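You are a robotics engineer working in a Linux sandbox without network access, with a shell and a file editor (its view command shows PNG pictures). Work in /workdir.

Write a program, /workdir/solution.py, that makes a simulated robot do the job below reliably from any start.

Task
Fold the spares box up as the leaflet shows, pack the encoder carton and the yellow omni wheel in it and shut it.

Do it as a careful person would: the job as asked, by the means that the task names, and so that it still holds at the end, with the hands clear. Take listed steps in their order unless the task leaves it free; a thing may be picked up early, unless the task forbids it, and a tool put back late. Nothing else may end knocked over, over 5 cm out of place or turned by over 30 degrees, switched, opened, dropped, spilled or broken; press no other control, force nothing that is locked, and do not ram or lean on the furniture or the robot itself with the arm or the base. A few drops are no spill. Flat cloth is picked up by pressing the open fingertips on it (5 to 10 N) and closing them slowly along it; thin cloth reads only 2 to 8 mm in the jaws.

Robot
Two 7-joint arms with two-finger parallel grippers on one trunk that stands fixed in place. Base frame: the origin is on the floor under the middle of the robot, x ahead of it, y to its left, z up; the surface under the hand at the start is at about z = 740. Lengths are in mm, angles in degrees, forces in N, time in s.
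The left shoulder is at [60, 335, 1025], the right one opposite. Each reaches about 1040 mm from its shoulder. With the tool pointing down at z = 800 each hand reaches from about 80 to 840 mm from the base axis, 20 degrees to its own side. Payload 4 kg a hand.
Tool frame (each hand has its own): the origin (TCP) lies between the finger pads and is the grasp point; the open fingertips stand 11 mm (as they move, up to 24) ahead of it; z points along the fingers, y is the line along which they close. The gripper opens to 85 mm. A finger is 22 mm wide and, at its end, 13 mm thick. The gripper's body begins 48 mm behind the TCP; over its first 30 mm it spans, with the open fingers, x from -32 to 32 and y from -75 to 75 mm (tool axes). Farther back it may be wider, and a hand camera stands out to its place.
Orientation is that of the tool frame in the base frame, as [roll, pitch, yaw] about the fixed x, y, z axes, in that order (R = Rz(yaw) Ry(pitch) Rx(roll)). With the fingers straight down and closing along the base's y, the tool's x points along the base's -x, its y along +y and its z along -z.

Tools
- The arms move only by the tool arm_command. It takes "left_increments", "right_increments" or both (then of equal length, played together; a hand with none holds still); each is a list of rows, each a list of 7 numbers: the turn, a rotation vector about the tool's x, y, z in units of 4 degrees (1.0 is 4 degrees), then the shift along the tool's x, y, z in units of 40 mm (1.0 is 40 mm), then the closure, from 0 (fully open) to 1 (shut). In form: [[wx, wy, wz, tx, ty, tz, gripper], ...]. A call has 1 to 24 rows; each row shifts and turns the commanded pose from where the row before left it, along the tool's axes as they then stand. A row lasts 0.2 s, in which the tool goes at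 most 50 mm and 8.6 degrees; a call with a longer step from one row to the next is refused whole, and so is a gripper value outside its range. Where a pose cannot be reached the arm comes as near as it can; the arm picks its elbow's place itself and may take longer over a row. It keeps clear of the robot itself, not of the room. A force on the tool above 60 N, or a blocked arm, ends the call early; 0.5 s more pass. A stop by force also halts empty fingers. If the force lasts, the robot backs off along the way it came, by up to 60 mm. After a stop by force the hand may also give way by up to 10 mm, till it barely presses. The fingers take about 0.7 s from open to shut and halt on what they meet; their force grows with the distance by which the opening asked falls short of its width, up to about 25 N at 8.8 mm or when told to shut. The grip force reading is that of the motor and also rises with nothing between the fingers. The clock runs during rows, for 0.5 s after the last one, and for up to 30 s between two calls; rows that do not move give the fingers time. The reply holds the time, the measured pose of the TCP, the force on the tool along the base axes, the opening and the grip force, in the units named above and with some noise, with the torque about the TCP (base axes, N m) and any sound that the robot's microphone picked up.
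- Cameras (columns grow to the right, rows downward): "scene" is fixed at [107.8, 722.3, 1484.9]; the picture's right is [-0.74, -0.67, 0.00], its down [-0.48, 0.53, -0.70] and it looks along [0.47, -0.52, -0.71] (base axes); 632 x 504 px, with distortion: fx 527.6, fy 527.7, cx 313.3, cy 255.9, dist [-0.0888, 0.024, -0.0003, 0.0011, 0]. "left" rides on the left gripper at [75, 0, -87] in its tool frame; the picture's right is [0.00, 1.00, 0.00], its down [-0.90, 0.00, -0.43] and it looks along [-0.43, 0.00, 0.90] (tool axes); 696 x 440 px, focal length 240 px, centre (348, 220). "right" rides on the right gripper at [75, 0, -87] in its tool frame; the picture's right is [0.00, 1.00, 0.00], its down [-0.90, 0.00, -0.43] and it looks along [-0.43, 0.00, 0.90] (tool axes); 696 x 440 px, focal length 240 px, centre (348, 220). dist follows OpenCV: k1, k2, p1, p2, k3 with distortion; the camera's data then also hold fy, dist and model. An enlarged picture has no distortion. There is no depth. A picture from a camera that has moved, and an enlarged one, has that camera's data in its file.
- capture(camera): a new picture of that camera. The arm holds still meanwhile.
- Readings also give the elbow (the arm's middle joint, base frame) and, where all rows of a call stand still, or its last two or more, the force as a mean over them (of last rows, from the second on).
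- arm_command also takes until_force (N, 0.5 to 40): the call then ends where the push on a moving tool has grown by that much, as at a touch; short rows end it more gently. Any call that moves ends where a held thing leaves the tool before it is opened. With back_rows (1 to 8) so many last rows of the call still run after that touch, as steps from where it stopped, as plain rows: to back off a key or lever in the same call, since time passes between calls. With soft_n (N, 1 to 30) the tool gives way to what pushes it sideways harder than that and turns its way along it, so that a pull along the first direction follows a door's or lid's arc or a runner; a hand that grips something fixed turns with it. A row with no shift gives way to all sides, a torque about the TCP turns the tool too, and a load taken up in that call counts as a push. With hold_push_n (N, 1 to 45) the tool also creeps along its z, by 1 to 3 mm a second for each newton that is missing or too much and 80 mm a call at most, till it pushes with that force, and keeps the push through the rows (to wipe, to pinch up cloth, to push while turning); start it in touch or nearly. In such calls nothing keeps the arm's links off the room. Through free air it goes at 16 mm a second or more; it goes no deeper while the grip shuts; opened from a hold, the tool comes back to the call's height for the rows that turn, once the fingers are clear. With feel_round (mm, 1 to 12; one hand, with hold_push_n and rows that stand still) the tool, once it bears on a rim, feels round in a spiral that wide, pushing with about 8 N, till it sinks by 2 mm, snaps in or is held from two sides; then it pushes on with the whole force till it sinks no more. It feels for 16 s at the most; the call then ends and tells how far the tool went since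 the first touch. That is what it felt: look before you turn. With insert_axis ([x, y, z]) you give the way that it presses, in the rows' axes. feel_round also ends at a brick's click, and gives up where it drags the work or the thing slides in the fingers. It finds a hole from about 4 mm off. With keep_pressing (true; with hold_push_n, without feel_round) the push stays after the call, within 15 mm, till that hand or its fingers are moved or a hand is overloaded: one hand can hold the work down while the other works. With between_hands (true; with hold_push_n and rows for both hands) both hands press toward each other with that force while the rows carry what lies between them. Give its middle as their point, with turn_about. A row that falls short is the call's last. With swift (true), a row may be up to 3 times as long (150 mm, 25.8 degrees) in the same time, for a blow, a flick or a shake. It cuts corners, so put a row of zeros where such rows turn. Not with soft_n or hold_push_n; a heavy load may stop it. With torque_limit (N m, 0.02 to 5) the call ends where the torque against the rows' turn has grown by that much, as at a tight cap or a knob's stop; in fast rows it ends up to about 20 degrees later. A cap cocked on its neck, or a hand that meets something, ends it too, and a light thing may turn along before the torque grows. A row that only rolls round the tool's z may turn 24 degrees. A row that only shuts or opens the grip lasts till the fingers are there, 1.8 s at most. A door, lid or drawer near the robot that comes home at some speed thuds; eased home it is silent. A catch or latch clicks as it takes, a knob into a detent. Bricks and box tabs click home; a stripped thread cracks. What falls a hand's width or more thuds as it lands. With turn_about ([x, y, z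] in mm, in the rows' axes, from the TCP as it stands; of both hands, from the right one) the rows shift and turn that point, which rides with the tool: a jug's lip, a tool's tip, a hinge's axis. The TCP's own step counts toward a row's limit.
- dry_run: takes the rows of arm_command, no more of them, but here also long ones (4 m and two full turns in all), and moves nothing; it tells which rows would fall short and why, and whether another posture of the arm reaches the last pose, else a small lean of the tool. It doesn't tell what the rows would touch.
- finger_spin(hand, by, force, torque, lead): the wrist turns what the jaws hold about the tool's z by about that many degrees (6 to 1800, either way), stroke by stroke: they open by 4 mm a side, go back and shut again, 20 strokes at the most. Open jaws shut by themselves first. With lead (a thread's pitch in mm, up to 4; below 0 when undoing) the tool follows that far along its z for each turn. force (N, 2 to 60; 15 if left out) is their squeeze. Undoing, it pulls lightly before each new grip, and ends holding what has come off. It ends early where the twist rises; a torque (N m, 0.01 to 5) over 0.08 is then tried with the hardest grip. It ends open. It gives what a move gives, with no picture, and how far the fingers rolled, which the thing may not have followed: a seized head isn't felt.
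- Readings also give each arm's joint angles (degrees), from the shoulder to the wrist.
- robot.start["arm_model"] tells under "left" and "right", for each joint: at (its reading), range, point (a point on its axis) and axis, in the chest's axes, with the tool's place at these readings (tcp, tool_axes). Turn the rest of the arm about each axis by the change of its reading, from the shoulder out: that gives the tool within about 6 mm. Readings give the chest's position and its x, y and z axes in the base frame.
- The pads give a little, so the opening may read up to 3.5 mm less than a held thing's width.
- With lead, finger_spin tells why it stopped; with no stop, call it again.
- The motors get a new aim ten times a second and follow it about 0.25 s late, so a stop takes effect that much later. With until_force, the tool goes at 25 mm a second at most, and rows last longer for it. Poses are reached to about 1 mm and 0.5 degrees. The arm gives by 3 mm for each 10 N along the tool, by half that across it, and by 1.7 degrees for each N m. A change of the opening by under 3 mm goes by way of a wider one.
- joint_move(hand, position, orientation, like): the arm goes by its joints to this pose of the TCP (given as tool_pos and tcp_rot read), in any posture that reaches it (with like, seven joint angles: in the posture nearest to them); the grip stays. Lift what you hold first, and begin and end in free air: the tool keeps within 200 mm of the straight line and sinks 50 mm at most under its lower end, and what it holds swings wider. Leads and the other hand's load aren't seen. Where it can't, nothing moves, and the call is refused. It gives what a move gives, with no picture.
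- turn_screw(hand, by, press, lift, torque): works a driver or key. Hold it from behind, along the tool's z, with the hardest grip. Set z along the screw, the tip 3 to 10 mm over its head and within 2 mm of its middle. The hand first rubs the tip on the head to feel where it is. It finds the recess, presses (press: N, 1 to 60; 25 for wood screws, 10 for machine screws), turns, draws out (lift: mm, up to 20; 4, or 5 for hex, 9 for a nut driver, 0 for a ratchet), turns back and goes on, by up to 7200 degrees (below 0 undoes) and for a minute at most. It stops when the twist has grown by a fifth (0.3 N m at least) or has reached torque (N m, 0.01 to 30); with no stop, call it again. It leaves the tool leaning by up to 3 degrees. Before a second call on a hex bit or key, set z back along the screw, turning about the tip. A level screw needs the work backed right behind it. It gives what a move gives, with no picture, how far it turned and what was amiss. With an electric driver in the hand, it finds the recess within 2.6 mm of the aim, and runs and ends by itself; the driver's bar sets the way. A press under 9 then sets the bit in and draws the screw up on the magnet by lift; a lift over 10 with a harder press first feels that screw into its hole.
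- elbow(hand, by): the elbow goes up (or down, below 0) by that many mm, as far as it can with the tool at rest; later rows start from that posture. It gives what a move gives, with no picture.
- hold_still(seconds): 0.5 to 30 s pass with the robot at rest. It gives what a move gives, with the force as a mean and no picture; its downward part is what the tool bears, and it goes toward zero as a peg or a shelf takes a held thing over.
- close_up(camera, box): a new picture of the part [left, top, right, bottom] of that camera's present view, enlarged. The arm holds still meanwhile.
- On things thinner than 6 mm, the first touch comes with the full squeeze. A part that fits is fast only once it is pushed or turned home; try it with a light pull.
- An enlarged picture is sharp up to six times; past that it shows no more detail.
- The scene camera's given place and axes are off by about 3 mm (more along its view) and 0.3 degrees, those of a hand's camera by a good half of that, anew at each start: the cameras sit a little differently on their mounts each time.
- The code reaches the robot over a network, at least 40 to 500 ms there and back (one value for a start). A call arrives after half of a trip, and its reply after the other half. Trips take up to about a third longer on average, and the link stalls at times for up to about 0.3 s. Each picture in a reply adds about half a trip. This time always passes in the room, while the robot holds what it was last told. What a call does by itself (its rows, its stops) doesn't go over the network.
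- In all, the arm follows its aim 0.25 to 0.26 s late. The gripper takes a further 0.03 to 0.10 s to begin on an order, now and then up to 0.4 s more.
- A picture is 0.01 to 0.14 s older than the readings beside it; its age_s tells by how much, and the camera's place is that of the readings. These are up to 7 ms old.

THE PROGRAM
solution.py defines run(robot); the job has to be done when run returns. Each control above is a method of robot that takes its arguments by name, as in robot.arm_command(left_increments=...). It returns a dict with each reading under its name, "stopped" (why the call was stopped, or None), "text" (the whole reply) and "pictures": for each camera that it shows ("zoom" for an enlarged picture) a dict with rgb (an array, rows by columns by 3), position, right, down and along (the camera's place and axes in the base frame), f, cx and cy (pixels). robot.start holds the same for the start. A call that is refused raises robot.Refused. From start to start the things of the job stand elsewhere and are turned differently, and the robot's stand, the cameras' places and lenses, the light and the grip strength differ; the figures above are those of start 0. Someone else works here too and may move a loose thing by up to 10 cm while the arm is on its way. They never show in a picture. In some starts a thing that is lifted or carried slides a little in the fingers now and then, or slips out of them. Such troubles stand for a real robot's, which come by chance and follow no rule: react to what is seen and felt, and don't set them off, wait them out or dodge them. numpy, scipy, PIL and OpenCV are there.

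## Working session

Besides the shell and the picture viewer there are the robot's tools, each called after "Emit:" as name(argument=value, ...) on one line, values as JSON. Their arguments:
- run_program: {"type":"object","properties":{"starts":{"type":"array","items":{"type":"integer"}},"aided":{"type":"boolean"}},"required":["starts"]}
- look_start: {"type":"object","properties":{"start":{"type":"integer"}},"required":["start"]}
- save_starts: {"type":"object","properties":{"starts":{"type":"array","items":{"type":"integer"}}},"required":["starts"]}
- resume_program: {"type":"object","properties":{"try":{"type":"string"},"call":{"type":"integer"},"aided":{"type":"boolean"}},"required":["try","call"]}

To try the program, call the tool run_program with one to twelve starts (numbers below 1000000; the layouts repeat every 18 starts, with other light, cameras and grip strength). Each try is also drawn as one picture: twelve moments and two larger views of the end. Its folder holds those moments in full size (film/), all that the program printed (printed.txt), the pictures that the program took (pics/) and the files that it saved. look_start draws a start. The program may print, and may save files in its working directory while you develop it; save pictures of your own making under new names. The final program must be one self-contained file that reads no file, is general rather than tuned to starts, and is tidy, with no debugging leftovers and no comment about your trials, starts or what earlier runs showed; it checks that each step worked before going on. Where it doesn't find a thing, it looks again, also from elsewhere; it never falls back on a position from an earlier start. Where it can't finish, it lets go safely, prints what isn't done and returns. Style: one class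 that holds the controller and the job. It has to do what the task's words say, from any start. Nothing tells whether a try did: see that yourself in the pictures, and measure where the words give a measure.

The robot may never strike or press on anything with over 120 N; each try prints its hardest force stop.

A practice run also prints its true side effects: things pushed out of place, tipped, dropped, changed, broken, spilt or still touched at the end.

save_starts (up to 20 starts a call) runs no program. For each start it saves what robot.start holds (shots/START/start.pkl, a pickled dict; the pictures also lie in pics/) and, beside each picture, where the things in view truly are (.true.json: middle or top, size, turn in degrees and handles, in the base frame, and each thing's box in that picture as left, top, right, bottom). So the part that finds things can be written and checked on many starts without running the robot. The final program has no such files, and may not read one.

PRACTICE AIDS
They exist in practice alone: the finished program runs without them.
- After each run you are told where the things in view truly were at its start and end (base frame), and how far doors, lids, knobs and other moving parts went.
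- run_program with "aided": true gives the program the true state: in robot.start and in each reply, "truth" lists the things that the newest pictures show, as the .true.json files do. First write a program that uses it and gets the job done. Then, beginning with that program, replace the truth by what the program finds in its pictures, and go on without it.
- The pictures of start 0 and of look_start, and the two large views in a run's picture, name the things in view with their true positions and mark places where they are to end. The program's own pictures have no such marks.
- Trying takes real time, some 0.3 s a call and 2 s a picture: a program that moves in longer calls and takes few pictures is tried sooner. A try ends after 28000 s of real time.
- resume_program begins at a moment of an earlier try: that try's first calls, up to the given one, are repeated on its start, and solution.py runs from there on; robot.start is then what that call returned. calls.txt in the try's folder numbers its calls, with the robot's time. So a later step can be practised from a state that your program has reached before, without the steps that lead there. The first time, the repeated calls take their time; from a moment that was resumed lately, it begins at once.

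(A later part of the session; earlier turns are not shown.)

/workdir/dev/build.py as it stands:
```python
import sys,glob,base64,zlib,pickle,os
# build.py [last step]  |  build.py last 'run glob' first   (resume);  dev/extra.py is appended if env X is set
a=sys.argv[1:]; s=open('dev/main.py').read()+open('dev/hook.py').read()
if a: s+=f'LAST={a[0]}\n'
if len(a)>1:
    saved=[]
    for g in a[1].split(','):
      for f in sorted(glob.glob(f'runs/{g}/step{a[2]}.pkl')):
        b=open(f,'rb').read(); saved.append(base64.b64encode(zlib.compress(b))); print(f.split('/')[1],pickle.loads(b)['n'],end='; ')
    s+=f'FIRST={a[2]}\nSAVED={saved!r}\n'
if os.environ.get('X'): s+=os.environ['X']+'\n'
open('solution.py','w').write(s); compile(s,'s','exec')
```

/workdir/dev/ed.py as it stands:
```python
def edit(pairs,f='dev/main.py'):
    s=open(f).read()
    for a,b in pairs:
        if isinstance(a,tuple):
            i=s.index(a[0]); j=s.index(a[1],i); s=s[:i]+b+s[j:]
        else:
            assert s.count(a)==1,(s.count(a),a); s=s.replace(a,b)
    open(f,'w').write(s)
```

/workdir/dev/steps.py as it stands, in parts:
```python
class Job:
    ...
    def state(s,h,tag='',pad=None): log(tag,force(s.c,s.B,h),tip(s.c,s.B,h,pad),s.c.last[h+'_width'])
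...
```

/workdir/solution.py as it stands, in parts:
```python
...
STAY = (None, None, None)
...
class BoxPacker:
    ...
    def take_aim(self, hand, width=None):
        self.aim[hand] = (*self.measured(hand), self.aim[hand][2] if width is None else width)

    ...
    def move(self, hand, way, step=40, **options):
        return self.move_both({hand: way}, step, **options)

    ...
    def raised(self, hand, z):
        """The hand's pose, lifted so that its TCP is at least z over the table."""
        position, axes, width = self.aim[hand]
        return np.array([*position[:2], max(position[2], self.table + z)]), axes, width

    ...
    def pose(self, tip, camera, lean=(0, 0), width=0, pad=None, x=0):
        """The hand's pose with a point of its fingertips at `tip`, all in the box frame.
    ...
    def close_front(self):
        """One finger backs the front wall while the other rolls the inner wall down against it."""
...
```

```bash
cd /workdir && tail -32 runs/053_start4/log.txt | cut -c1-220; tail -12 runs/053_start4/forces.txt; tail -22 runs/053_start2/log.txt | cut -c1-220
```

```text
106 238s look 0.02 [480.1  21.8  91.3] err [-0.9  1.8  0.3]
110 249s look 0.02 [480.8  22.7  91.3] err [-0.2  1.7  0.3]
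   113 crease_front F [ 0. -3. -0.] w 30.8 tip [ -0.5 -81.6  23.1] box [ 0.1 -1.7] front=9 top=54 inner=23 E+-=84 E--=87 S+=86 S-=92
   115 crease_front F [1. 2. 0.] w 2.7 tip [  -0.9 -106.4   22.4] box [ 0.1 -1.7] front=9 top=58 inner=23 E+-=84 E--=87 S+=86 S-=92
   117 crease_front F [ 0. -7.  1.] w 3.2 tip [ -0.9 -97.2  24.1] box [ 0.1 -1.7] front=13 top=91 inner=17 E+-=84 E--=87 S+=86 S-=92
   119 crease_front F [ 2. -2. -4.] w 3.2 tip [ -0.9 -67.   62.6] box [ 0.1 -1.7] front=67 top=42 inner=8 E+-=86 E--=88 S+=85 S-=90
   121 crease_front F [ 0. -0. -0.] w 30.2 tip [ -1.6 -82.9 110.2] box [ 0.1 -1.7] front=31 top=47 inner=10 E+-=84 E--=87 S+=85 S-=90
123 268s look 0.02 [480.8  24.1  91. ] err [-0.2  3.1 -0. ] front=28/31 top=31 inner=30/10
   125 close_front F [-0. -1.  1.] w 37.2 tip [  0.1 -87.3  65.7] box [ 0.1 -1.7] front=40 top=60 inner=12 E+-=84 E--=87 S+=85 S-=90
   127 close_front F [ 0. -2.  2.] w 38.0 tip [  0.8 -33.6  65.6] box [ 0.1 -1.7] front=87 top=53 inner=11 E+-=90 E--=89 S+=84 S-=90
   129 close_front F [ 0. -2.  2.] w 38.6 tip [ -0.1 -21.4  40.2] box [ 0.1 -2.7] front=90 top=88 inner=17 E+-=94 E--=90 S+=89 S-=90
   131 close_front F [ 0. -2.  6.] w 39.2 tip [  1.3 -21.1  24.4] box [ 0.1 -2.7] front=90 top=98 inner=28 E+-=92 E--=90 S+=90 S-=90
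   133 close_front F [-0. -3.  2.] w 37.4 tip [  0.7 -23.    5.8] box [ 0.1 -2.7] front=90 top=98 inner=44 E+-=90 E--=90 S+=90 S-=90
   135 close_front F [ 2.  1. -5.] w 17.3 tip [  0.5 -42.6  12.5] box [ 0.1 -1.7] front=89 top=76 inner=94 E+-=90 E--=90 S+=90 S-=90
   137 close_front F [ 2. -2. -7.] w 9.7 tip [  0.2 -50.3  10.1] box [ 0.1 -2.7] front=90 top=70 inner=110 E+-=90 E--=90 S+=90 S-=90
   !! 138 288.6 ['heard: click, click']
   139 close_front F [ -6. -10.  23.] w 9.1 tip [  1.5 -50.9   1.6] box [ 0.1 -2.7] front=90 top=81 inner=100 E+-=90 E--=90 S+=90 S-=90
   141 close_front F [-1.  0.  0.] w 29.5 tip [  0.9 -37.5  48.6] box [ 0.1 -2.7] front=90 top=81 inner=98 E+-=90 E--=90 S+=90 S-=90
   !! 143 293.5 ['stopped in row 3 (left hand): the force on the tool passed its limit at 60 N (the readings are from after the stop); the commanded pose is now the mea']
TROUBLE 144 lock_front stopped in row 3 (left hand): the force on the tool passed its limit at 60 N (the readings are from after the stop); the commanded pose is now the measured one
RETRY lock_front () 1
   152 close_front F [-1. -0. -1.] w 37.6 tip [ -0.  -87.7  65.4] box [ 0.1 -2.7] front=90 top=81 inner=98 E+-=90 E--=90 S+=90 S-=90
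   154 close_front F [ 0.  0. -0.] w 37.6 tip [ -0.1 -33.6  66. ] box [ 0.1 -2.7] front=90 top=81 inner=98 E+-=90 E--=90 S+=90 S-=90
   156 close_front F [ 0. -2.  0.] w 38.2 tip [  1.  -23.3  41. ] box [ 0.1 -3.7] front=90 top=82 inner=98 E+-=90 E--=90 S+=90 S-=90
   158 close_front F [ 0. -3.  2.] w 38.7 tip [  0.2 -22.9  22.1] box [ 0.1 -3.7] front=90 top=83 inner=96 E+-=90 E--=90 S+=90 S-=90
   160 close_front F [-0. -3.  2.] w 35.9 tip [  0.4 -25.1   6.6] box [ 0.1 -3.7] front=89 top=83 inner=96 E+-=90 E--=90 S+=90 S-=90
   162 close_front F [ 0. -4. -2.] w 15.7 tip [ -0.9 -45.7  12. ] box [ 0.1 -3.7] front=90 top=83 inner=96 E+-=90 E--=90 S+=90 S-=90
   164 close_front F [-0. -6. -0.] w 9.7 tip [ -0.8 -51.8  12.2] box [ 0.1 -3.7] front=90 top=84 inner=97 E+-=90 E--=90 S+=90 S-=90
   166 close_front F [ -6. -12.  26.] w 9.2 tip [  1.6 -51.7   1.6] box [ 1.1 -3.7] front=90 top=86 inner=94 E+-=90 E--=90 S+=90 S-=90
   168 close_front F [ 0. -1. -0.] w 29.4 tip [  0.8 -39.2  50. ] box [ 1.1 -3.7] front=89 top=86 inner=93 E+-=90 E--=90 S+=90 S-=90
171 324s look 0.02 [482.2  21.3  91.2] err [0.2 2.3 0.2]
cpu 37.667578863
163 317.4 close_front r [-0.3 -5.8 -0.3] 9.7 hold 35
165 319.7 close_front r [ -6.3 -12.   26.3] 9.2 hold 34
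167 321.9 close_front r [ 0.4 -1.2 -0.3] 29.4 hold 35
169 323.2 lock_front r [-2.7 -1.7 20.4] 0.0 hold 34
170 324.4 look r [-0.6  0.3  0.2] 85.0 hold 34
172 326.8 draw_back l [ 0.1 -0.1  1.1] 0.1
173 327.7 rise l [ 0.6 -0.   0. ] 0.1
174 329.7 draw_back r [-0.4  0.2 -0.2] 85.3
175 330.9 rise l [ 5.9  3.6 -8.2] 0.1
176 334.2 stand_aside l [ 0.1  0.3 -0.3] 85.3
177 335.0 rise r [-0.5 -0.8 -0.8] 85.1
178 338.9 stand_aside r [ 0.5 -0.   0.3] 85.1
121 243s look 0.02 [476.1  -5.8  91.2] err [0.1 0.2 0.2] E-+=89/86
== step 3 <lambda> from call 121
129 261s look 0.02 [476.8  -7.6  90.9] err [-0.2  0.4 -0.1]
133 273s look 0.03 [476.4  -6.   90.9] err [-0.6  2.  -0.1]
   136 crease_front F [ 0. -2.  1.] w 30.3 tip [  1.8 -80.3  21.7] box [ 0.6 -2. ] front=5 top=62 inner=19 E+-=84 E--=86 S+=86 S-=90
   138 crease_front F [1. 1. 1.] w 2.7 tip [   1.2 -106.4   21.1] box [ 0.6 -2. ] front=6 top=62 inner=21 E+-=84 E--=86 S+=86 S-=90
   140 crease_front F [ 1. -7.  2.] w 3.3 tip [  1. -97.  23.] box [ 0.6 -2. ] front=11 top=95 inner=15 E+-=84 E--=86 S+=86 S-=90
   142 crease_front F [ 3. -2. -3.] w 3.3 tip [  1.  -67.8  61.3] box [ 0.6 -2. ] front=66 top=45 inner=7 E+-=86 E--=88 S+=85 S-=89
   144 crease_front F [-1. -0.  0.] w 30.0 tip [ -1.1 -83.  110.8] box [ 0.6 -2. ] front=29 top=49 inner=9 E+-=84 E--=86 S+=85 S-=89
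146 292s look 0.02 [476.6  -5.1  90.4] err [-0.4  2.9  0.4] front=27/29 top=33 inner=28/9
   148 close_front F [ 1. -1.  1.] w 37.7 tip [  2.3 -89.1  65.3] box [ 1.6 -2. ] front=39 top=62 inner=10 E+-=84 E--=86 S+=85 S-=89
   150 close_front F [ 2. -3.  1.] w 38.0 tip [  2.1 -34.4  67.3] box [ 1.6 -2. ] front=86 top=53 inner=9 E+-=90 E--=89 S+=84 S-=88
   152 close_front F [-0. -2.  3.] w 38.0 tip [  1.  -21.9  41.2] box [ 1.6 -2. ] front=90 top=89 inner=15 E+-=94 E--=91 S+=89 S-=89
   154 close_front F [ 0. -3.  6.] w 38.9 tip [  1.6 -21.3  25.9] box [ 1.6 -2. ] front=91 top=98 inner=26 E+-=92 E--=90 S+=90 S-=90
   156 close_front F [ 0. -4.  6.] w 34.2 tip [  1.6 -25.7   9.3] box [ 0.6 -2. ] front=90 top=97 inner=44 E+-=90 E--=90 S+=90 S-=90
   162 close_front F [ 4. -2. -3.] w 16.7 tip [  2.3 -44.9  14.7] box [ 2.6 -4. ] front=89 top=76 inner=93 E+-=90 E--=90 S+=90 S-=90
   164 close_front F [ 4. -4. -5.] w 9.6 tip [  2.1 -52.6  12.1] box [ 2.6 -4. ] front=90 top=71 inner=109 E+-=90 E--=90 S+=89 S-=90
   !! 165 318.0 ['heard: click, click']
   166 close_front F [ -4. -11.  23.] w 9.4 tip [  3.4 -53.    1.7] box [ 2.6 -4. ] front=90 top=83 inner=98 E+-=90 E--=90 S+=89 S-=90
   168 close_front F [-1.  1.  0.] w 29.5 tip [  0.2 -39.8  50.3] box [ 2.6 -4. ] front=89 top=82 inner=97 E+-=90 E--=90 S+=89 S-=90
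171 323s look 0.02 [479.3  -8.3  90.5] err [0.3 2.7 0.5]
cpu 38.208251965
```

```bash
cd /workdir && cat > /tmp/e.py <<'E'
import sys; sys.path.insert(0,'dev')
from ed import edit
edit([
("""        self.move(hand, [(None, None, 30 if closed else 50), STAY, STAY, self.raised(hand, 95)[:2] + (None,)], 30)
        return closed
""","""        self.move(hand, [(None, None, 30 if closed else 50), STAY, STAY, self.raised(hand, 125)[:2] + (None,)], 30)
        self.take_aim(hand)
        return closed
"""),
("""        if self.close_front():
            self.move(hand, [self.pose((0, -51, z), 0) for z in (70, 70, 56)])
            for z in range(50, 37, -3):
""","""        if self.clicks < 2 and self.close_front() and self.clicks < 2:
            self.move(hand, [self.pose((0, -51, z), 0) for z in (80, 80, 56)])
            for z in range(50, 37, -3):
"""),
("return self.state['front'] > 25","return self.state['front'] > 18"),
])
E
python3 /tmp/e.py && python3 dev/build.py && tail -3 solution.py
```

```text
        vars(d).update(min(c,key=lambda v:sum(np.linalg.norm(v['aim'][h][0]-robot.start[h+'_tool_pos']) for h in SIDE)))
    elif SAVED: globals()['FIRST']=0
    d.run(); log('cpu',_time.process_time())
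```

Emit:
run_program(starts=[0,1,2,3,4,5], aided=true)

```text
start 0: the program ran to its end; ended at 674 s after 308 calls; force stops 0; side effects: none; picture: runs/054_start0/film.png
truly, at the start (base frame, mm): spares box middle [445.0, 248.0, 741.0], turned -153.0 degrees; encoder carton middle [499.0, 479.0, 749.0], turned -24.0 degrees; spares box inside top [446.0, 246.0, 743.0], turned -153.0 degrees; yellow omni wheel middle [499.0, -100.0, 748.0], turned -42.0 degrees; spares box right lid wing middle [434.0, 64.0, 741.0], turned to 0.0 degrees (shut 90.0, open 0.0); spares box right back ear middle [388.0, 129.0, 741.0], turned to 0.0 degrees (shut 90.0, open 0.0); spares box left front ear middle [501.0, 369.0, 741.0], turned to -0.0 degrees (shut 90.0, open 0.0); spares box lid middle [516.0, 110.0, 741.0], turned to -0.0 degrees (shut 90.0, open 0.0); spares box lid flap middle [549.0, 47.0, 741.0], turned to 0.0 degrees (shut 90.0, open 0.0); spares box right side middle [352.0, 200.0, 741.0], turned to -0.0 degrees (shut 90.0, open 0.0); spares box back wall middle [482.0, 176.0, 741.0], turned to -0.0 degrees (shut 90.0, open 0.0); spares box inner wall middle [384.0, 367.0, 741.0], turned to 0.0 degrees (shut 90.0, open 0.0); spares box wall top middle [396.0, 343.0, 741.0], turned to -0.0 degrees (shut 90.0, open 0.0); spares box left side middle [539.0, 296.0, 741.0], turned to -0.0 degrees (shut 90.0, open 0.0); orange ball middle [488.0, -210.0, 765.0], turned 71.0 degrees; spares box front wall middle [408.0, 319.0, 741.0], turned to -0.0 degrees (shut 90.0, open 0.0)
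truly, at the end (base frame, mm): spares box middle [491.0, 49.0, 741.0], turned -1.0 degrees; encoder carton middle [499.0, 479.0, 749.0], turned -24.0 degrees; spares box inside top [491.0, 50.0, 743.0], turned -1.0 degrees; yellow omni wheel middle [620.0, -187.0, 748.0], turned -42.0 degrees; spares box lid flap middle [493.0, 274.0, 742.0], turned to -0.0 degrees (shut 90.0, open 0.0); orange ball middle [488.0, -210.0, 765.0], turned 71.0 degrees; spares box left lid wing middle [399.0, 207.0, 742.0], turned to 0.0 degrees (shut 90.0, open 0.0); ball dish middle [488.0, -210.0, 749.0], turned -112.0 degrees; spares box lid middle [493.0, 204.0, 742.0], turned to -0.1 degrees (shut 90.0, open 0.0); spares box right lid wing middle [586.0, 206.0, 742.0], turned to 0.1 degrees (shut 90.0, open 0.0); spares box back wall middle [492.0, 129.0, 742.0], turned to 0.1 degrees (shut 90.0, open 0.0); spares box left back ear middle [437.0, 104.0, 765.0], turned to 86.3 degrees (shut 90.0, open 0.0); spares box right back ear middle [548.0, 104.0, 767.0], turned to 83.7 degrees (shut 90.0, open 0.0)
truly, parts that move: spares box right lid wing turns from 90 (shut) to 0 (open) degrees: 0 at the start, 0 to 0.2 on the way, 0.1 at the end; spares box right back ear turns from 90 (shut) to 0 (open) degrees: 0 at the start, -27.9 to 154 on the way, 83.7 at the end; spares box left front ear turns from 90 (shut) to 0 (open) degrees: -0 at the start, -57.7 to 157.6 on the way, 87.5 at the end; spares box lid turns from 90 (shut) to 0 (open) degrees: -0 at the start, -0.7 to -0 on the way, -0.1 at the end; spares box lid flap turns from 90 (shut) to 0 (open) degrees: 0 at the start, 0 to 0 on the way, -0 at the end; spares box right side turns from 90 (shut) to 0 (open) degrees: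 -0 at the start, -0.1 to 146.3 on the way, 86.1 at the end; spares box back wall turns from 90 (shut) to 0 (open) degrees: -0 at the start, -0.1 to 3.7 on the way, 0.1 at the end; spares box inner wall turns from 90 (shut) to 0 (open) degrees: 0 at the start, 0 to 126.3 on the way, 73.2 at the end
Stopped: it does not stay as it should. Not done: locking the front wall, folding the wings and the flap, raising the back wall, packing the carton, packing the wheel, shutting the box.

start 1: the program ran to its end; ended at 671 s after 281 calls; force stops 0; side effects: ball was pushed out of place; packing bench dish was pushed out of place; picture: runs/054_start1/film.png
truly, at the start (base frame, mm): spares box middle [527.0, -140.0, 741.0], turned -26.0 degrees; encoder carton middle [428.0, 237.0, 749.0], turned 74.0 degrees; spares box inside top [528.0, -138.0, 743.0], turned -26.0 degrees; yellow omni wheel middle [349.0, -251.0, 748.0], turned 79.0 degrees; orange ball middle [499.0, -358.0, 765.0], turned 69.0 degrees; ball dish middle [499.0, -358.0, 749.0], turned -114.0 degrees; spares box inner wall middle [470.0, -261.0, 741.0], turned to 0.0 degrees (shut 90.0, open 0.0); spares box wall top middle [481.0, -237.0, 741.0], turned to -0.0 degrees (shut 90.0, open 0.0); spares box front wall middle [493.0, -212.0, 741.0], turned to -0.0 degrees (shut 90.0, open 0.0); spares box right front ear middle [586.0, -260.0, 741.0], turned to -0.0 degrees (shut 90.0, open 0.0); spares box left lid wing middle [511.0, 43.0, 741.0], turned to 0.0 degrees (shut 90.0, open 0.0); spares box left back ear middle [467.0, -23.0, 741.0], turned to 0.0 degrees (shut 90.0, open 0.0); spares box left front ear middle [397.0, -169.0, 741.0], turned to -0.0 degrees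 (shut 90.0, open 0.0); spares box lid middle [594.0, 0.0, 741.0], turned to -0.0 degrees (shut 90.0, open 0.0); spares box right side middle [622.0, -185.0, 741.0], turned to -0.0 degrees (shut 90.0, open 0.0); spares box lid flap middle [625.0, 64.0, 741.0], turned to 0.0 degrees (shut 90.0, open 0.0)
truly, at the end (base frame, mm): spares box middle [490.0, -354.0, 755.0], turned -1.0 degrees; encoder carton middle [541.0, -353.0, 765.0], turned 88.0 degrees; spares box inside top [490.0, -352.0, 756.0], turned -1.0 degrees; yellow omni wheel middle [470.0, -349.0, 764.0], turned 63.0 degrees; spares box wall top middle [489.0, -395.0, 814.0], turned to 82.3 degrees (shut 90.0, open 0.0); spares box front wall middle [489.0, -404.0, 792.0], turned to 89.4 degrees (shut 90.0, open 0.0); spares box inner wall middle [489.0, -397.0, 791.0], turned to 96.8 degrees (shut 90.0, open 0.0); orange ball middle [509.0, -431.0, 765.0], turned 42.0 degrees; spares box left side middle [409.0, -347.0, 778.0], turned to 90.7 degrees (shut 90.0, open 0.0); ball dish middle [500.0, -416.0, 749.0], turned -104.0 degrees; spares box left back ear middle [436.0, -295.0, 764.0], turned to 87.3 degrees (shut 90.0, open 0.0); spares box right side middle [572.0, -350.0, 778.0], turned to 89.1 degrees (shut 90.0, open 0.0); spares box right back ear middle [546.0, -295.0, 765.0], turned to 84.1 degrees (shut 90.0, open 0.0); spares box back wall middle [491.0, -277.0, 749.0], turned to 31.5 degrees (shut 90.0, open 0.0); spares box left lid wing middle [413.0, -218.0, 800.0], turned to 83.3 degrees (shut 90.0, open 0.0); spares box lid middle [492.0, -212.0, 785.0], turned to 16.7 degrees (shut 90.0, open 0.0)
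truly, parts that move: spares box inner wall turns from 90 (shut) to 0 (open) degrees: 0 at the start, 0 to 109.2 on the way, 96.8 at the end; spares box wall top turns from 90 (shut) to 0 (open) degrees: -0 at the start, -0 to 98 on the way, 82.3 at the end; spares box front wall turns from 90 (shut) to 0 (open) degrees: -0 at the start, -0.2 to 90.6 on the way, 89.4 at the end; spares box right front ear turns from 90 (shut) to 0 (open) degrees: -0 at the start, -28.9 to 155.7 on the way, 89.6 at the end; spares box left lid wing turns from 90 (shut) to 0 (open) degrees: 0 at the start, 0 to 164 on the way, 83.3 at the end; spares box left back ear turns from 90 (shut) to 0 (open) degrees: 0 at the start, -72.5 to 160.6 on the way, 87.3 at the end; spares box left front ear turns from 90 (shut) to 0 (open) degrees: -0 at the start, -72.5 to 160.6 on the way, 89.6 at the end; spares box lid turns from 90 (shut) to 0 (open) degrees: -0 at the start, -0.3 to 41.6 on the way, 16.7 at the end
Stopped: it does not stay as it should. Not done: shutting the box.

start 2: the program ran to its end; ended at 611 s after 279 calls; force stops 0; side effects: none; picture: runs/054_start2/film.png
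truly, at the start (base frame, mm): spares box middle [420.0, -173.0, 741.0], turned -67.0 degrees; encoder carton middle [452.0, 152.0, 749.0], turned -175.0 degrees; spares box inside top [422.0, -173.0, 743.0], turned -67.0 degrees; yellow omni wheel middle [580.0, -318.0, 748.0], turned 140.0 degrees; orange ball middle [602.0, -442.0, 765.0], turned 96.0 degrees; ball dish middle [602.0, -442.0, 749.0], turned -87.0 degrees; spares box right side middle [461.0, -270.0, 741.0], turned to -0.0 degrees (shut 90.0, open 0.0); spares box right front ear middle [385.0, -302.0, 741.0], turned to -0.0 degrees (shut 90.0, open 0.0); spares box right back ear middle [534.0, -240.0, 741.0], turned to 0.0 degrees (shut 90.0, open 0.0); spares box left side middle [380.0, -76.0, 741.0], turned to -0.0 degrees (shut 90.0, open 0.0); spares box left back ear middle [454.0, -46.0, 741.0], turned to 0.0 degrees (shut 90.0, open 0.0); spares box left front ear middle [304.0, -108.0, 741.0], turned to -0.0 degrees (shut 90.0, open 0.0); spares box left lid wing middle [530.0, -26.0, 741.0], turned to 0.0 degrees (shut 90.0, open 0.0); spares box right lid wing middle [602.0, -199.0, 741.0], turned to 0.0 degrees (shut 90.0, open 0.0); spares box back wall middle [495.0, -142.0, 741.0], turned to -0.0 degrees (shut 90.0, open 0.0); spares box front wall middle [346.0, -204.0, 741.0], turned to -0.0 degrees (shut 90.0, open 0.0)
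truly, at the end (base frame, mm): spares box middle [479.0, -18.0, 741.0], turned -1.0 degrees; encoder carton middle [531.0, -21.0, 752.0], turned -91.0 degrees; spares box inside top [479.0, -17.0, 743.0], turned -1.0 degrees; yellow omni wheel middle [456.0, -14.0, 751.0], turned 139.0 degrees; orange ball middle [602.0, -442.0, 765.0], turned 96.0 degrees; ball dish middle [602.0, -442.0, 749.0], turned -87.0 degrees; spares box wall top middle [478.0, -72.0, 789.0], turned to 81.1 degrees (shut 90.0, open 0.0)
truly, parts that move: spares box right side turns from 90 (shut) to 0 (open) degrees: -0 at the start, -0 to 146.6 on the way, 89.6 at the end; spares box right front ear turns from 90 (shut) to 0 (open) degrees: -0 at the start, -27.9 to 153.5 on the way, 89.6 at the end; spares box right back ear turns from 90 (shut) to 0 (open) degrees: 0 at the start, -27.9 to 155.1 on the way, 89.4 at the end; spares box left side turns from 90 (shut) to 0 (open) degrees: -0 at the start, -0 to 155.6 on the way, 89.9 at the end; spares box left back ear turns from 90 (shut) to 0 (open) degrees: 0 at the start, -61.8 to 158.3 on the way, 89.4 at the end; spares box left front ear turns from 90 (shut) to 0 (open) degrees: -0 at the start, -61.8 to 160.1 on the way, 89.6 at the end; spares box left lid wing turns from 90 (shut) to 0 (open) degrees: 0 at the start, 0 to 166.3 on the way, 87.9 at the end; spares box right lid wing turns from 90 (shut) to 0 (open) degrees: 0 at the start, 0 to 167.9 on the way, 88.9 at the end
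The box is folded, packed and shut.

start 3: the program ran to its end; ended at 546 s after 238 calls; force stops 0; side effects: none; picture: runs/054_start3/film.png
truly, at the start (base frame, mm): spares box middle [471.0, 153.0, 741.0], turned -179.0 degrees; encoder carton middle [464.0, 374.0, 749.0], turned -167.0 degrees; spares box inside top [471.0, 151.0, 743.0], turned -179.0 degrees; yellow omni wheel middle [336.0, -240.0, 748.0], turned 156.0 degrees; spares box inner wall middle [468.0, 287.0, 741.0], turned to 0.0 degrees (shut 90.0, open 0.0); spares box right lid wing middle [381.0, -7.0, 741.0], turned to 0.0 degrees (shut 90.0, open 0.0); spares box wall top middle [468.0, 260.0, 741.0], turned to -0.0 degrees (shut 90.0, open 0.0); leaflet middle [714.0, 240.0, 873.0], turned -85.0 degrees; spares box left front ear middle [574.0, 238.0, 741.0], turned to -0.0 degrees (shut 90.0, open 0.0); spares box front wall middle [469.0, 233.0, 741.0], turned to -0.0 degrees (shut 90.0, open 0.0); spares box right back ear middle [368.0, 71.0, 741.0], turned to 0.0 degrees (shut 90.0, open 0.0); spares box lid middle [475.0, -2.0, 741.0], turned to -0.0 degrees (shut 90.0, open 0.0); spares box lid flap middle [477.0, -73.0, 741.0], turned to 0.0 degrees (shut 90.0, open 0.0); spares box back wall middle [473.0, 73.0, 741.0], turned to -0.0 degrees (shut 90.0, open 0.0); spares box right side middle [366.0, 150.0, 741.0], turned to -0.0 degrees (shut 90.0, open 0.0); spares box right front ear middle [364.0, 233.0, 741.0], turned to -0.0 degrees (shut 90.0, open 0.0)
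truly, at the end (base frame, mm): spares box wall top middle [451.0, 154.0, 789.0], turned to 81.3 degrees (shut 90.0, open 0.0); spares box front wall middle [451.0, 157.0, 765.0], turned to 89.4 degrees (shut 90.0, open 0.0); spares box inner wall middle [450.0, 150.0, 766.0], turned to 97.7 degrees (shut 90.0, open 0.0); spares box lid flap middle [450.0, 145.0, 769.0], turned to 86.7 degrees (shut 90.0, open 0.0); leaflet middle [717.0, 240.0, 873.0], turned -85.0 degrees; spares box lid middle [448.0, 93.0, 788.0], turned to 92.9 degrees (shut 90.0, open 0.0); spares box right side middle [367.0, 103.0, 765.0], turned to 89.9 degrees (shut 90.0, open 0.0); spares box right lid wing middle [371.0, 99.0, 771.0], turned to 88.6 degrees (shut 90.0, open 0.0); spares box left side middle [530.0, 97.0, 765.0], turned to 89.3 degrees (shut 90.0, open 0.0); orange ball middle [635.0, -145.0, 765.0], turned 105.0 degrees
truly, parts that move: spares box inner wall turns from 90 (shut) to 0 (open) degrees: 0 at the start, 0 to 109.2 on the way, 97.7 at the end; spares box right lid wing turns from 90 (shut) to 0 (open) degrees: 0 at the start, 0 to 166.5 on the way, 88.6 at the end; spares box wall top turns from 90 (shut) to 0 (open) degrees: -0 at the start, -0 to 98.3 on the way, 81.3 at the end; spares box left front ear turns from 90 (shut) to 0 (open) degrees: -0 at the start, -30 to 155.8 on the way, 89.6 at the end; spares box front wall turns from 90 (shut) to 0 (open) degrees: -0 at the start, -0.2 to 90.5 on the way, 89.4 at the end; spares box right back ear turns from 90 (shut) to 0 (open) degrees: 0 at the start, -59.8 to 157.8 on the way, 89.4 at the end; spares box lid turns from 90 (shut) to 0 (open) degrees: -0 at the start, -0.2 to 92.9 on the way, 92.9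 at the end; spares box lid flap turns from 90 (shut) to 0 (open) degrees: 0 at the start, 0 to 126.8 on the way, 86.7 at the end
The box is folded, packed and shut.

start 4: the program ran to its end; ended at 571 s after 252 calls; force stops 0; side effects: none; picture: runs/054_start4/film.png
truly, at the start (base frame, mm): spares box middle [522.0, 66.0, 741.0], turned -26.0 degrees; encoder carton middle [387.0, 325.0, 749.0], turned 167.0 degrees; spares box inside top [522.0, 67.0, 743.0], turned -26.0 degrees; yellow omni wheel middle [442.0, -159.0, 748.0], turned 131.0 degrees; spares box left lid wing middle [507.0, 249.0, 741.0], turned to 0.0 degrees (shut 90.0, open 0.0); spares box left back ear middle [463.0, 184.0, 741.0], turned to 0.0 degrees (shut 90.0, open 0.0); spares box lid middle [590.0, 205.0, 741.0], turned to -0.0 degrees (shut 90.0, open 0.0); spares box back wall middle [557.0, 138.0, 741.0], turned to -0.0 degrees (shut 90.0, open 0.0); spares box lid flap middle [621.0, 269.0, 741.0], turned to 0.0 degrees (shut 90.0, open 0.0); spares box inner wall middle [463.0, -54.0, 741.0], turned to 0.0 degrees (shut 90.0, open 0.0); spares box left side middle [427.0, 112.0, 741.0], turned to -0.0 degrees (shut 90.0, open 0.0); spares box wall top middle [475.0, -30.0, 741.0], turned to -0.0 degrees (shut 90.0, open 0.0); spares box front wall middle [486.0, -6.0, 741.0], turned to -0.0 degrees (shut 90.0, open 0.0); spares box left front ear middle [391.0, 38.0, 741.0], turned to -0.0 degrees (shut 90.0, open 0.0); spares box right front ear middle [580.0, -54.0, 741.0], turned to -0.0 degrees (shut 90.0, open 0.0); spares box right lid wing middle [675.0, 166.0, 741.0], turned to 0.0 degrees (shut 90.0, open 0.0)
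truly, at the end (base frame, mm): spares box middle [488.0, 21.0, 741.0], turned 1.0 degrees; encoder carton middle [539.0, 24.0, 752.0], turned -90.0 degrees; spares box inside top [488.0, 22.0, 743.0], turned 1.0 degrees; yellow omni wheel middle [466.0, 25.0, 751.0], turned 132.0 degrees; orange ball middle [530.0, -352.0, 765.0], turned 123.0 degrees; ball dish middle [530.0, -352.0, 749.0], turned -60.0 degrees
truly, parts that move: spares box left lid wing turns from 90 (shut) to 0 (open) degrees: 0 at the start, 0 to 165.3 on the way, 87.8 at the end; spares box left back ear turns from 90 (shut) to 0 (open) degrees: 0 at the start, -62.6 to 157.7 on the way, 89.4 at the end; spares box lid turns from 90 (shut) to 0 (open) degrees: -0 at the start, -0.5 to 93 on the way, 93 at the end; spares box back wall turns from 90 (shut) to 0 (open) degrees: -0 at the start, -0.2 to 90.5 on the way, 87.3 at the end; spares box lid flap turns from 90 (shut) to 0 (open) degrees: 0 at the start, 0 to 107.2 on the way, 86.6 at the end; spares box inner wall turns from 90 (shut) to 0 (open) degrees: 0 at the start, 0 to 108.7 on the way, 97.6 at the end; spares box left side turns from 90 (shut) to 0 (open) degrees: -0 at the start, -0 to 155.9 on the way, 90 at the end; spares box wall top turns from 90 (shut) to 0 (open) degrees: -0 at the start, -0 to 98 on the way, 81.4 at the end
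The box is folded, packed and shut.

start 5: the program ran to its end; ended at 628 s after 273 calls; force stops 0; side effects: none; picture: runs/054_start5/film.png
truly, at the start (base frame, mm): spares box middle [460.0, -23.0, 741.0], turned -35.0 degrees; encoder carton middle [457.0, 270.0, 749.0], turned -50.0 degrees; spares box inside top [461.0, -22.0, 743.0], turned -35.0 degrees; yellow omni wheel middle [368.0, -185.0, 748.0], turned 44.0 degrees; spares box right front ear middle [498.0, -151.0, 741.0], turned to -0.0 degrees (shut 90.0, open 0.0); orange ball middle [498.0, -363.0, 765.0], turned 57.0 degrees; spares box right side middle [546.0, -84.0, 741.0], turned to -0.0 degrees (shut 90.0, open 0.0); spares box inner wall middle [383.0, -133.0, 741.0], turned to 0.0 degrees (shut 90.0, open 0.0); spares box wall top middle [398.0, -111.0, 741.0], turned to -0.0 degrees (shut 90.0, open 0.0); ball dish middle [498.0, -363.0, 749.0], turned -126.0 degrees; spares box front wall middle [414.0, -89.0, 741.0], turned to -0.0 degrees (shut 90.0, open 0.0); spares box left lid wing middle [473.0, 160.0, 741.0], turned to 0.0 degrees (shut 90.0, open 0.0); spares box lid flap middle [589.0, 162.0, 741.0], turned to 0.0 degrees (shut 90.0, open 0.0); spares box lid middle [549.0, 104.0, 741.0], turned to -0.0 degrees (shut 90.0, open 0.0); spares box left back ear middle [419.0, 102.0, 741.0], turned to 0.0 degrees (shut 90.0, open 0.0); spares box right back ear middle [591.0, -18.0, 741.0], turned to 0.0 degrees (shut 90.0, open 0.0)
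truly, at the end (base frame, mm): spares box middle [485.0, 2.0, 741.0], turned 1.0 degrees; encoder carton middle [535.0, 3.0, 752.0], turned 91.0 degrees; spares box inside top [485.0, 4.0, 743.0], turned 1.0 degrees; yellow omni wheel middle [465.0, 3.0, 751.0], turned 44.0 degrees; orange ball middle [498.0, -363.0, 765.0], turned 57.0 degrees; ball dish middle [498.0, -363.0, 749.0], turned -126.0 degrees
truly, parts that move: spares box right front ear turns from 90 (shut) to 0 (open) degrees: -0 at the start, -27.3 to 155.9 on the way, 89.6 at the end; spares box right side turns from 90 (shut) to 0 (open) degrees: -0 at the start, -0 to 146 on the way, 89.3 at the end; spares box inner wall turns from 90 (shut) to 0 (open) degrees: 0 at the start, 0 to 109 on the way, 98 at the end; spares box wall top turns from 90 (shut) to 0 (open) degrees: -0 at the start, -0 to 98.1 on the way, 81.1 at the end; spares box front wall turns from 90 (shut) to 0 (open) degrees: -0 at the start, -0.1 to 90.5 on the way, 89.4 at the end; spares box left lid wing turns from 90 (shut) to 0 (open) degrees: 0 at the start, 0 to 165.1 on the way, 88.8 at the end; spares box lid flap turns from 90 (shut) to 0 (open) degrees: 0 at the start, 0 to 109.8 on the way, 87.1 at the end; spares box lid turns from 90 (shut) to 0 (open) degrees: -0 at the start, -0.3 to 92.5 on the way, 92.5 at the end
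The box is folded, packed and shut.
```

```bash
cd /workdir && python3 dev/sum.py
```

```text
## 054_start0 Stopped: it does not stay as it should. Not done: locking the front wa
    cal [487.1 50.2 449.8] 297s S-=90/90 S-=81/90 S+=86/85 E+-=84/85 E--=85/87 E++=86/84 E-+=89/87 front=25/30 top=30 inner=32/44 front=5/50 top=99/29 inner=66/73 
    RETRY lock_front () 1
    front=15/52 top=87/18 inner=55/73 
    RETRY lock_front () 2
    front=21/52 top=93/29 inner=63/73 
    RETRY lock_front () 3
    front=27/52 top=94/32 inner=53/73
## 054_start1 Stopped: it does not stay as it should. Not done: shutting the box.
    cal [485.1 -62.  85.7] 86s S-=2/3 E--=2/0 E-+=0/0 ERR@47[ 0.3  3.1 -0. ] 
    RETRY fold_side (-1,) 1
    S-=94/93 S-=83/93 S+=87/86 E+-=86/87 ERR@84[-0.8  3.1 -0.1] E--=86/88 E++=87/85 E-+=88/88 front=28/33 top=33 inner=30/14 ERR@123[0.6 4.  0.6] W+=93/92 W-=88/88 flap=46/45 back=35/36 lid=2/1 ERR@213[0.8 3.1 1. ] e(20.3,-1.2) e(50.7,-0.6) o(-20.2,3.3) W-=96/83 flap=67/41 back=58/48 lid=16/19 ERR@245[ 2.6 46.9 -0.1] 
    245 shut False 16 {'back': 47.8, 'lid': 19.4, 'flap': 41.2}
    
    RETRY shut () 1
    W+=109/92 W-=107/83 flap=41/45 back=73/32 lid=53/17 ERR@262[  3.  204.2  -2. ] 
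    262 shut False 53 {'back': 31.5, 'lid': 16.6, 'flap': 45.4}
    
    RETRY shut () 2
    W+=111/92 W-=109/83 flap=43/45 back=73/32 lid=53/17 ERR@277[  4.4 204.4  -2.5] 
    277 shut False 53 {'back': 31.5, 'lid': 16.7, 'flap': 45.4}
   
## 054_start2 The box is folded, packed and shut.
    cal [468.9 -12.8 88.8] 108s S-=92/90 S+=86/86 E+-=83/84 E--=86/87 E++=87/84 E-+=90/88 front=27/30 top=30 inner=32/12 W+=91/90 W-=90/88 flap=47/47 back=36/36 lid=3/2 [213 heard: thud', 'stopped in row 13 (left hand): the held thing left the ] 
    RETRY pack ('encoder carton', 24) 1
    e(22.2,0.2) e(52.2,-1.) o(-23.,5.2) 
    275 shut True 91 {'back': 87.3, 'lid': 93.6, 'flap': 86.1}
   
## 054_start3 The box is folded, packed and shut.
    cal [437.2 84.9 268.8] 59s S-=91/90 S+=87/86 E+-=83/85 E--=86/87 E++=88/85 E-+=89/86 front=28/31 top=32 inner=30/11 W+=89/88 W-=90/89 flap=48/47 back=36/36 lid=1/1 e(21.1,-0.) e(49.6,-0.5) o(-21.2,1.1) 
    234 shut True 91 {'back': 87.3, 'lid': 92.9, 'flap': 86.7}
   
## 054_start4 The box is folded, packed and shut.
    cal [475.2 21.9 90.9] 86s S-=91/90 S+=87/86 E+-=83/84 E--=84/86 E++=87/84 E-+=87/86 front=28/31 top=31 inner=28/8 ERR@118[0.7 3.3 0.2] W+=91/90 W-=89/88 flap=48/47 back=36/36 lid=1/1 e(20.3,3.2) e(50.9,2.9) o(-22.2,5.2) 
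    248 shut True 91 {'back': 87.3, 'lid': 93.0, 'flap': 86.6}
   
## 054_start5 The box is folded, packed and shut.
    cal [471.1  2.8 90.3] 134s S-=93/92 S+=86/85 E+-=84/85 E--=84/86 E++=87/85 E-+=85/85 front=26/31 top=34 inner=29/12 W+=93/92 W-=90/89 flap=48/46 back=35/36 lid=2/1 e(21.3,-0.4) e(49.8,0.) o(-19.4,1.5) 
    269 shut True 90 {'back': 87.3, 'lid': 92.5, 'flap': 87.1}
   
```

View /workdir/runs/054_start1/film.png

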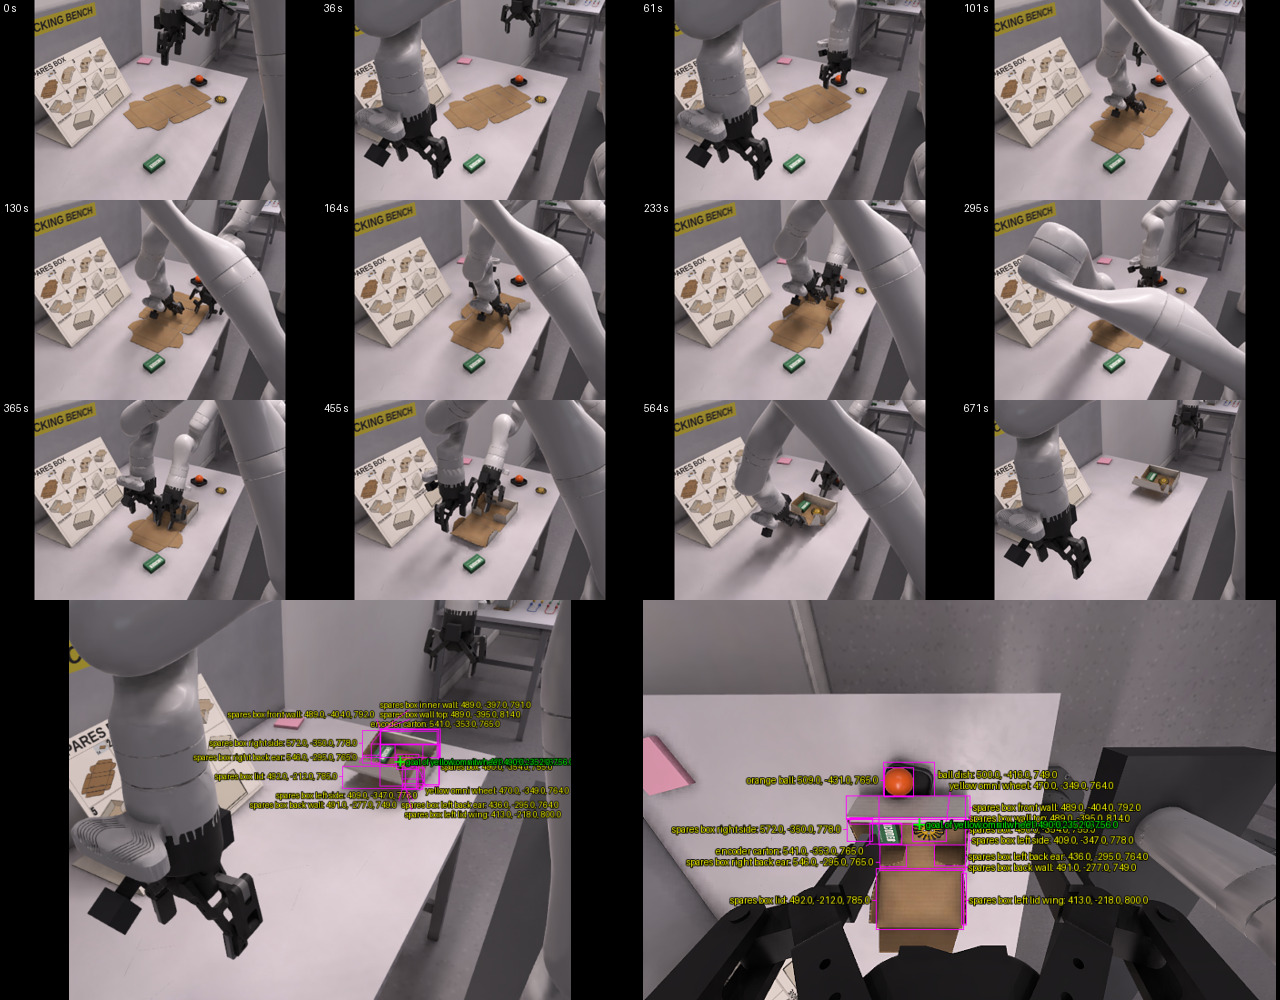

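```bash
cd /workdir && grep -n -A22 "step 8" runs/054_start1/log.txt | cut -c1-200; awk '$1>=228' runs/054_start1/forces.txt | head -40; echo; awk '$1>=218' runs/054_start3/forces.txt | head -18
```

```text
51:== step 8 shut_box from call 233
52-245 583s look 0.03 [ 500.6 -101.1   87.9] err [ 2.6 46.9 -0.1] W-=96/83 flap=67/41 back=58/48 lid=16/19
53-245 shut False 16 {'back': 47.8, 'lid': 19.4, 'flap': 41.2}
54-RETRY shut () 1
55-262 628s look 0.02 [ 495.  -123.8   87. ] err [  3.  204.2  -2. ] W+=109/92 W-=107/83 flap=41/45 back=73/32 lid=53/17
56-262 shut False 53 {'back': 31.5, 'lid': 16.6, 'flap': 45.4}
57-RETRY shut () 2
58-277 662s look 0.02 [ 494.4 -149.6   86.5] err [  4.4 204.4  -2.5] W+=111/92 W-=109/83 flap=43/45 back=73/32 lid=53/17
59-277 shut False 53 {'back': 31.5, 'lid': 16.7, 'flap': 45.4}
60-cpu 105.110544318
228 550.3 carry r [ 0.1 -0.7  3.3] 56.1
229 552.2 release r [-0.1 -0.1  0.4] 63.0
230 553.5 release r [-0.2  0.1 -0.7] 63.0
231 555.2 rise r [ 0.4 -0.4  0. ] 63.0
232 556.6 look r [-0.4  0.2 -0.7] 84.7
234 562.2 shut l [ 0.4 -0.2  0.6] r [ 0.  -0.2  0. ] 0.0 0.0
235 563.9 shut l [ 0.8 -0.1  0. ] r [-0.5  0.2  0.4] 0.0 0.0
236 567.3 lower_lid l [ 0.2  0.5 -0.2] r [ 0.6 -0.9 -0.1] 0.0 0.0
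237 569.8 lower_lid l [-5.3 15.  28.8] r [ 0.6 -9.3 -0.2] 0.0 0.0
238 571.1 draw_back l [-0.2  4.3  6.7] 0.0
239 572.8 rise l [0.4 0.3 1. ] 0.0
240 574.1 draw_back r [-0.8  0.4  0.6] 0.0
241 575.4 rise r [ 0.5 -0.6  0. ] 0.0
242 576.4 rise l [-0.8 -0.5 -0.5] 0.0
243 580.6 stand_aside l [-0.7  0.2 -0.7] 84.7
244 582.9 shut r [1.  0.8 0. ] 85.6
246 589.0 shut l [-0.   0.5  0.5] r [-0.4  0.1 -0.6] 0.1 0.2
247 590.7 shut l [ 0.  -0.7 -0.4] r [-1.1 -0.  -0.1] 0.1 0.2
248 594.0 lower_lid l [0.1 0.2 0.3] r [-0.1 -0.3 -0.4] 0.1 0.2
249 596.5 lower_lid l [0.2 4.  2.8] r [-0.2 -2.7  0.7] 0.1 0.2
250 602.4 lower_lid l [ 0.   0.7 -0.2] r [-0.4 -0.5  1.2] 80.5 0.2
251 605.4 lower_lid l [ 0.1  0.1 -0.2] r [-0.1 -0.1 -0.1] 80.5 0.2
252 607.1 lower_lid l [ 0.2  0.1 -0.2] r [ 0.4  0.3 -0.2] 80.5 0.2
253 609.0 lower_lid l [ 0.5  2.2 -0.6] r [-0.5 -2.7  1.5] 79.9 0.2
254 611.3 lower_lid l [0.1 4.7 0.9] r [-0.4 -3.7  1.8] 78.1 0.2
255 613.0 lower_lid l [0.  0.6 0.6] r [-0.1 -0.3  0.4] 76.9 0.2
256 616.1 lower_lid l [-0.1  0.5  0.6] r [-0.  -0.1  0. ] 76.9 0.2
257 619.2 lower_lid l [-0.2  0.4  0.3] 82.1
258 621.5 lower_lid r [ 0.3 -1.8 -0.4] 0.2
259 622.4 rise l [0.1 0.3 0.1] 82.1
260 626.1 stand_aside l [ 0.1 -0.3  0.3] 85.1
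261 627.8 shut r [ 0.8  0.3 -0.4] 85.1
263 632.8 shut l [-0.6  0.7 -0.1] r [-0.5  0.3 -0.5] 0.4 0.0
264 636.5 shut l [ 0.5 -0.2 -0.1] r [ 0.9 -0.1  0.5] 80.0 0.0
265 638.6 lower_lid l [-0.   0.5  0.4] r [-0.1 -1.1  0.7] 80.0 0.0
266 641.6 lower_lid l [ 0.   0.2 -0.2] r [-0.   0.2 -0. ] 80.0 0.0
267 643.3 lower_lid l [-0.1  0.1 -0.1] r [-0.1  0.2 -0.1] 80.0 0.0
268 645.2 lower_lid l [ 0.9  2.2 -0.4] r [-0.6 -1.2  1.1] 79.5 0.0
269 646.9 lower_lid l [-0.   2.  -0.1] r [-0.1 -1.3  1. ] 77.5 0.0
270 648.5 lower_lid l [0.2 0.5 0.5] r [ 0.1 -0.5  0.1] 77.5 0.0

218 503.6 lower_lid l [-0.1 -0.9  0.4] r [0.1 1.3 0.6] 0.2 0.0
219 508.6 lower_lid l [-0.2 -1.1 -0.1] r [-0.2  0.8  1. ] 0.2 80.5
220 511.4 lower_lid l [ 0.1  0.3 -0.3] r [-0.1  0.4  0.8] 0.2 80.5
221 513.0 lower_lid l [ 0.1 -0.7  1. ] r [ 0.   0.4 -0. ] 0.2 80.5
222 515.3 lower_lid l [ 0.4 -2.8  0.6] r [-0.1  3.2  0.8] 0.2 80.1
223 516.9 lower_lid l [-1.5 -0.9  5.5] r [0.4 2.  2.9] 0.2 78.5
224 519.0 lower_lid l [-0.  -0.3  0.3] r [-0.4  0.3  1.6] 0.2 78.0
225 522.0 lower_lid l [-0.1  0.1 -0. ] r [0.  0.1 0.8] 0.2 76.8
226 525.0 lower_lid r [ 0.4  0.2 -0.5] 82.6
227 526.4 lower_lid l [-0.1  0.6  0. ] 0.2
228 527.2 rise r [ 0.4 -0.4 -0.6] 82.6
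229 531.2 stand_aside r [ 0.1 -0.3  0.2] 85.5
230 532.9 shut l [0.  0.  0.4] 85.2
232 534.0 shut l [-0.5  0.7  0.1] 0.0
233 538.2 shut l [-0.4 -0.6 -0.4] 0.0
234 539.4 rise l [ 0.2  0.1 -0.1] 0.0
235 540.5 draw_back l [-0.4  0.5  0.6] 0.0
236 542.5 draw_back r [ 0.2 -0.5 -0.1] 85.5
```

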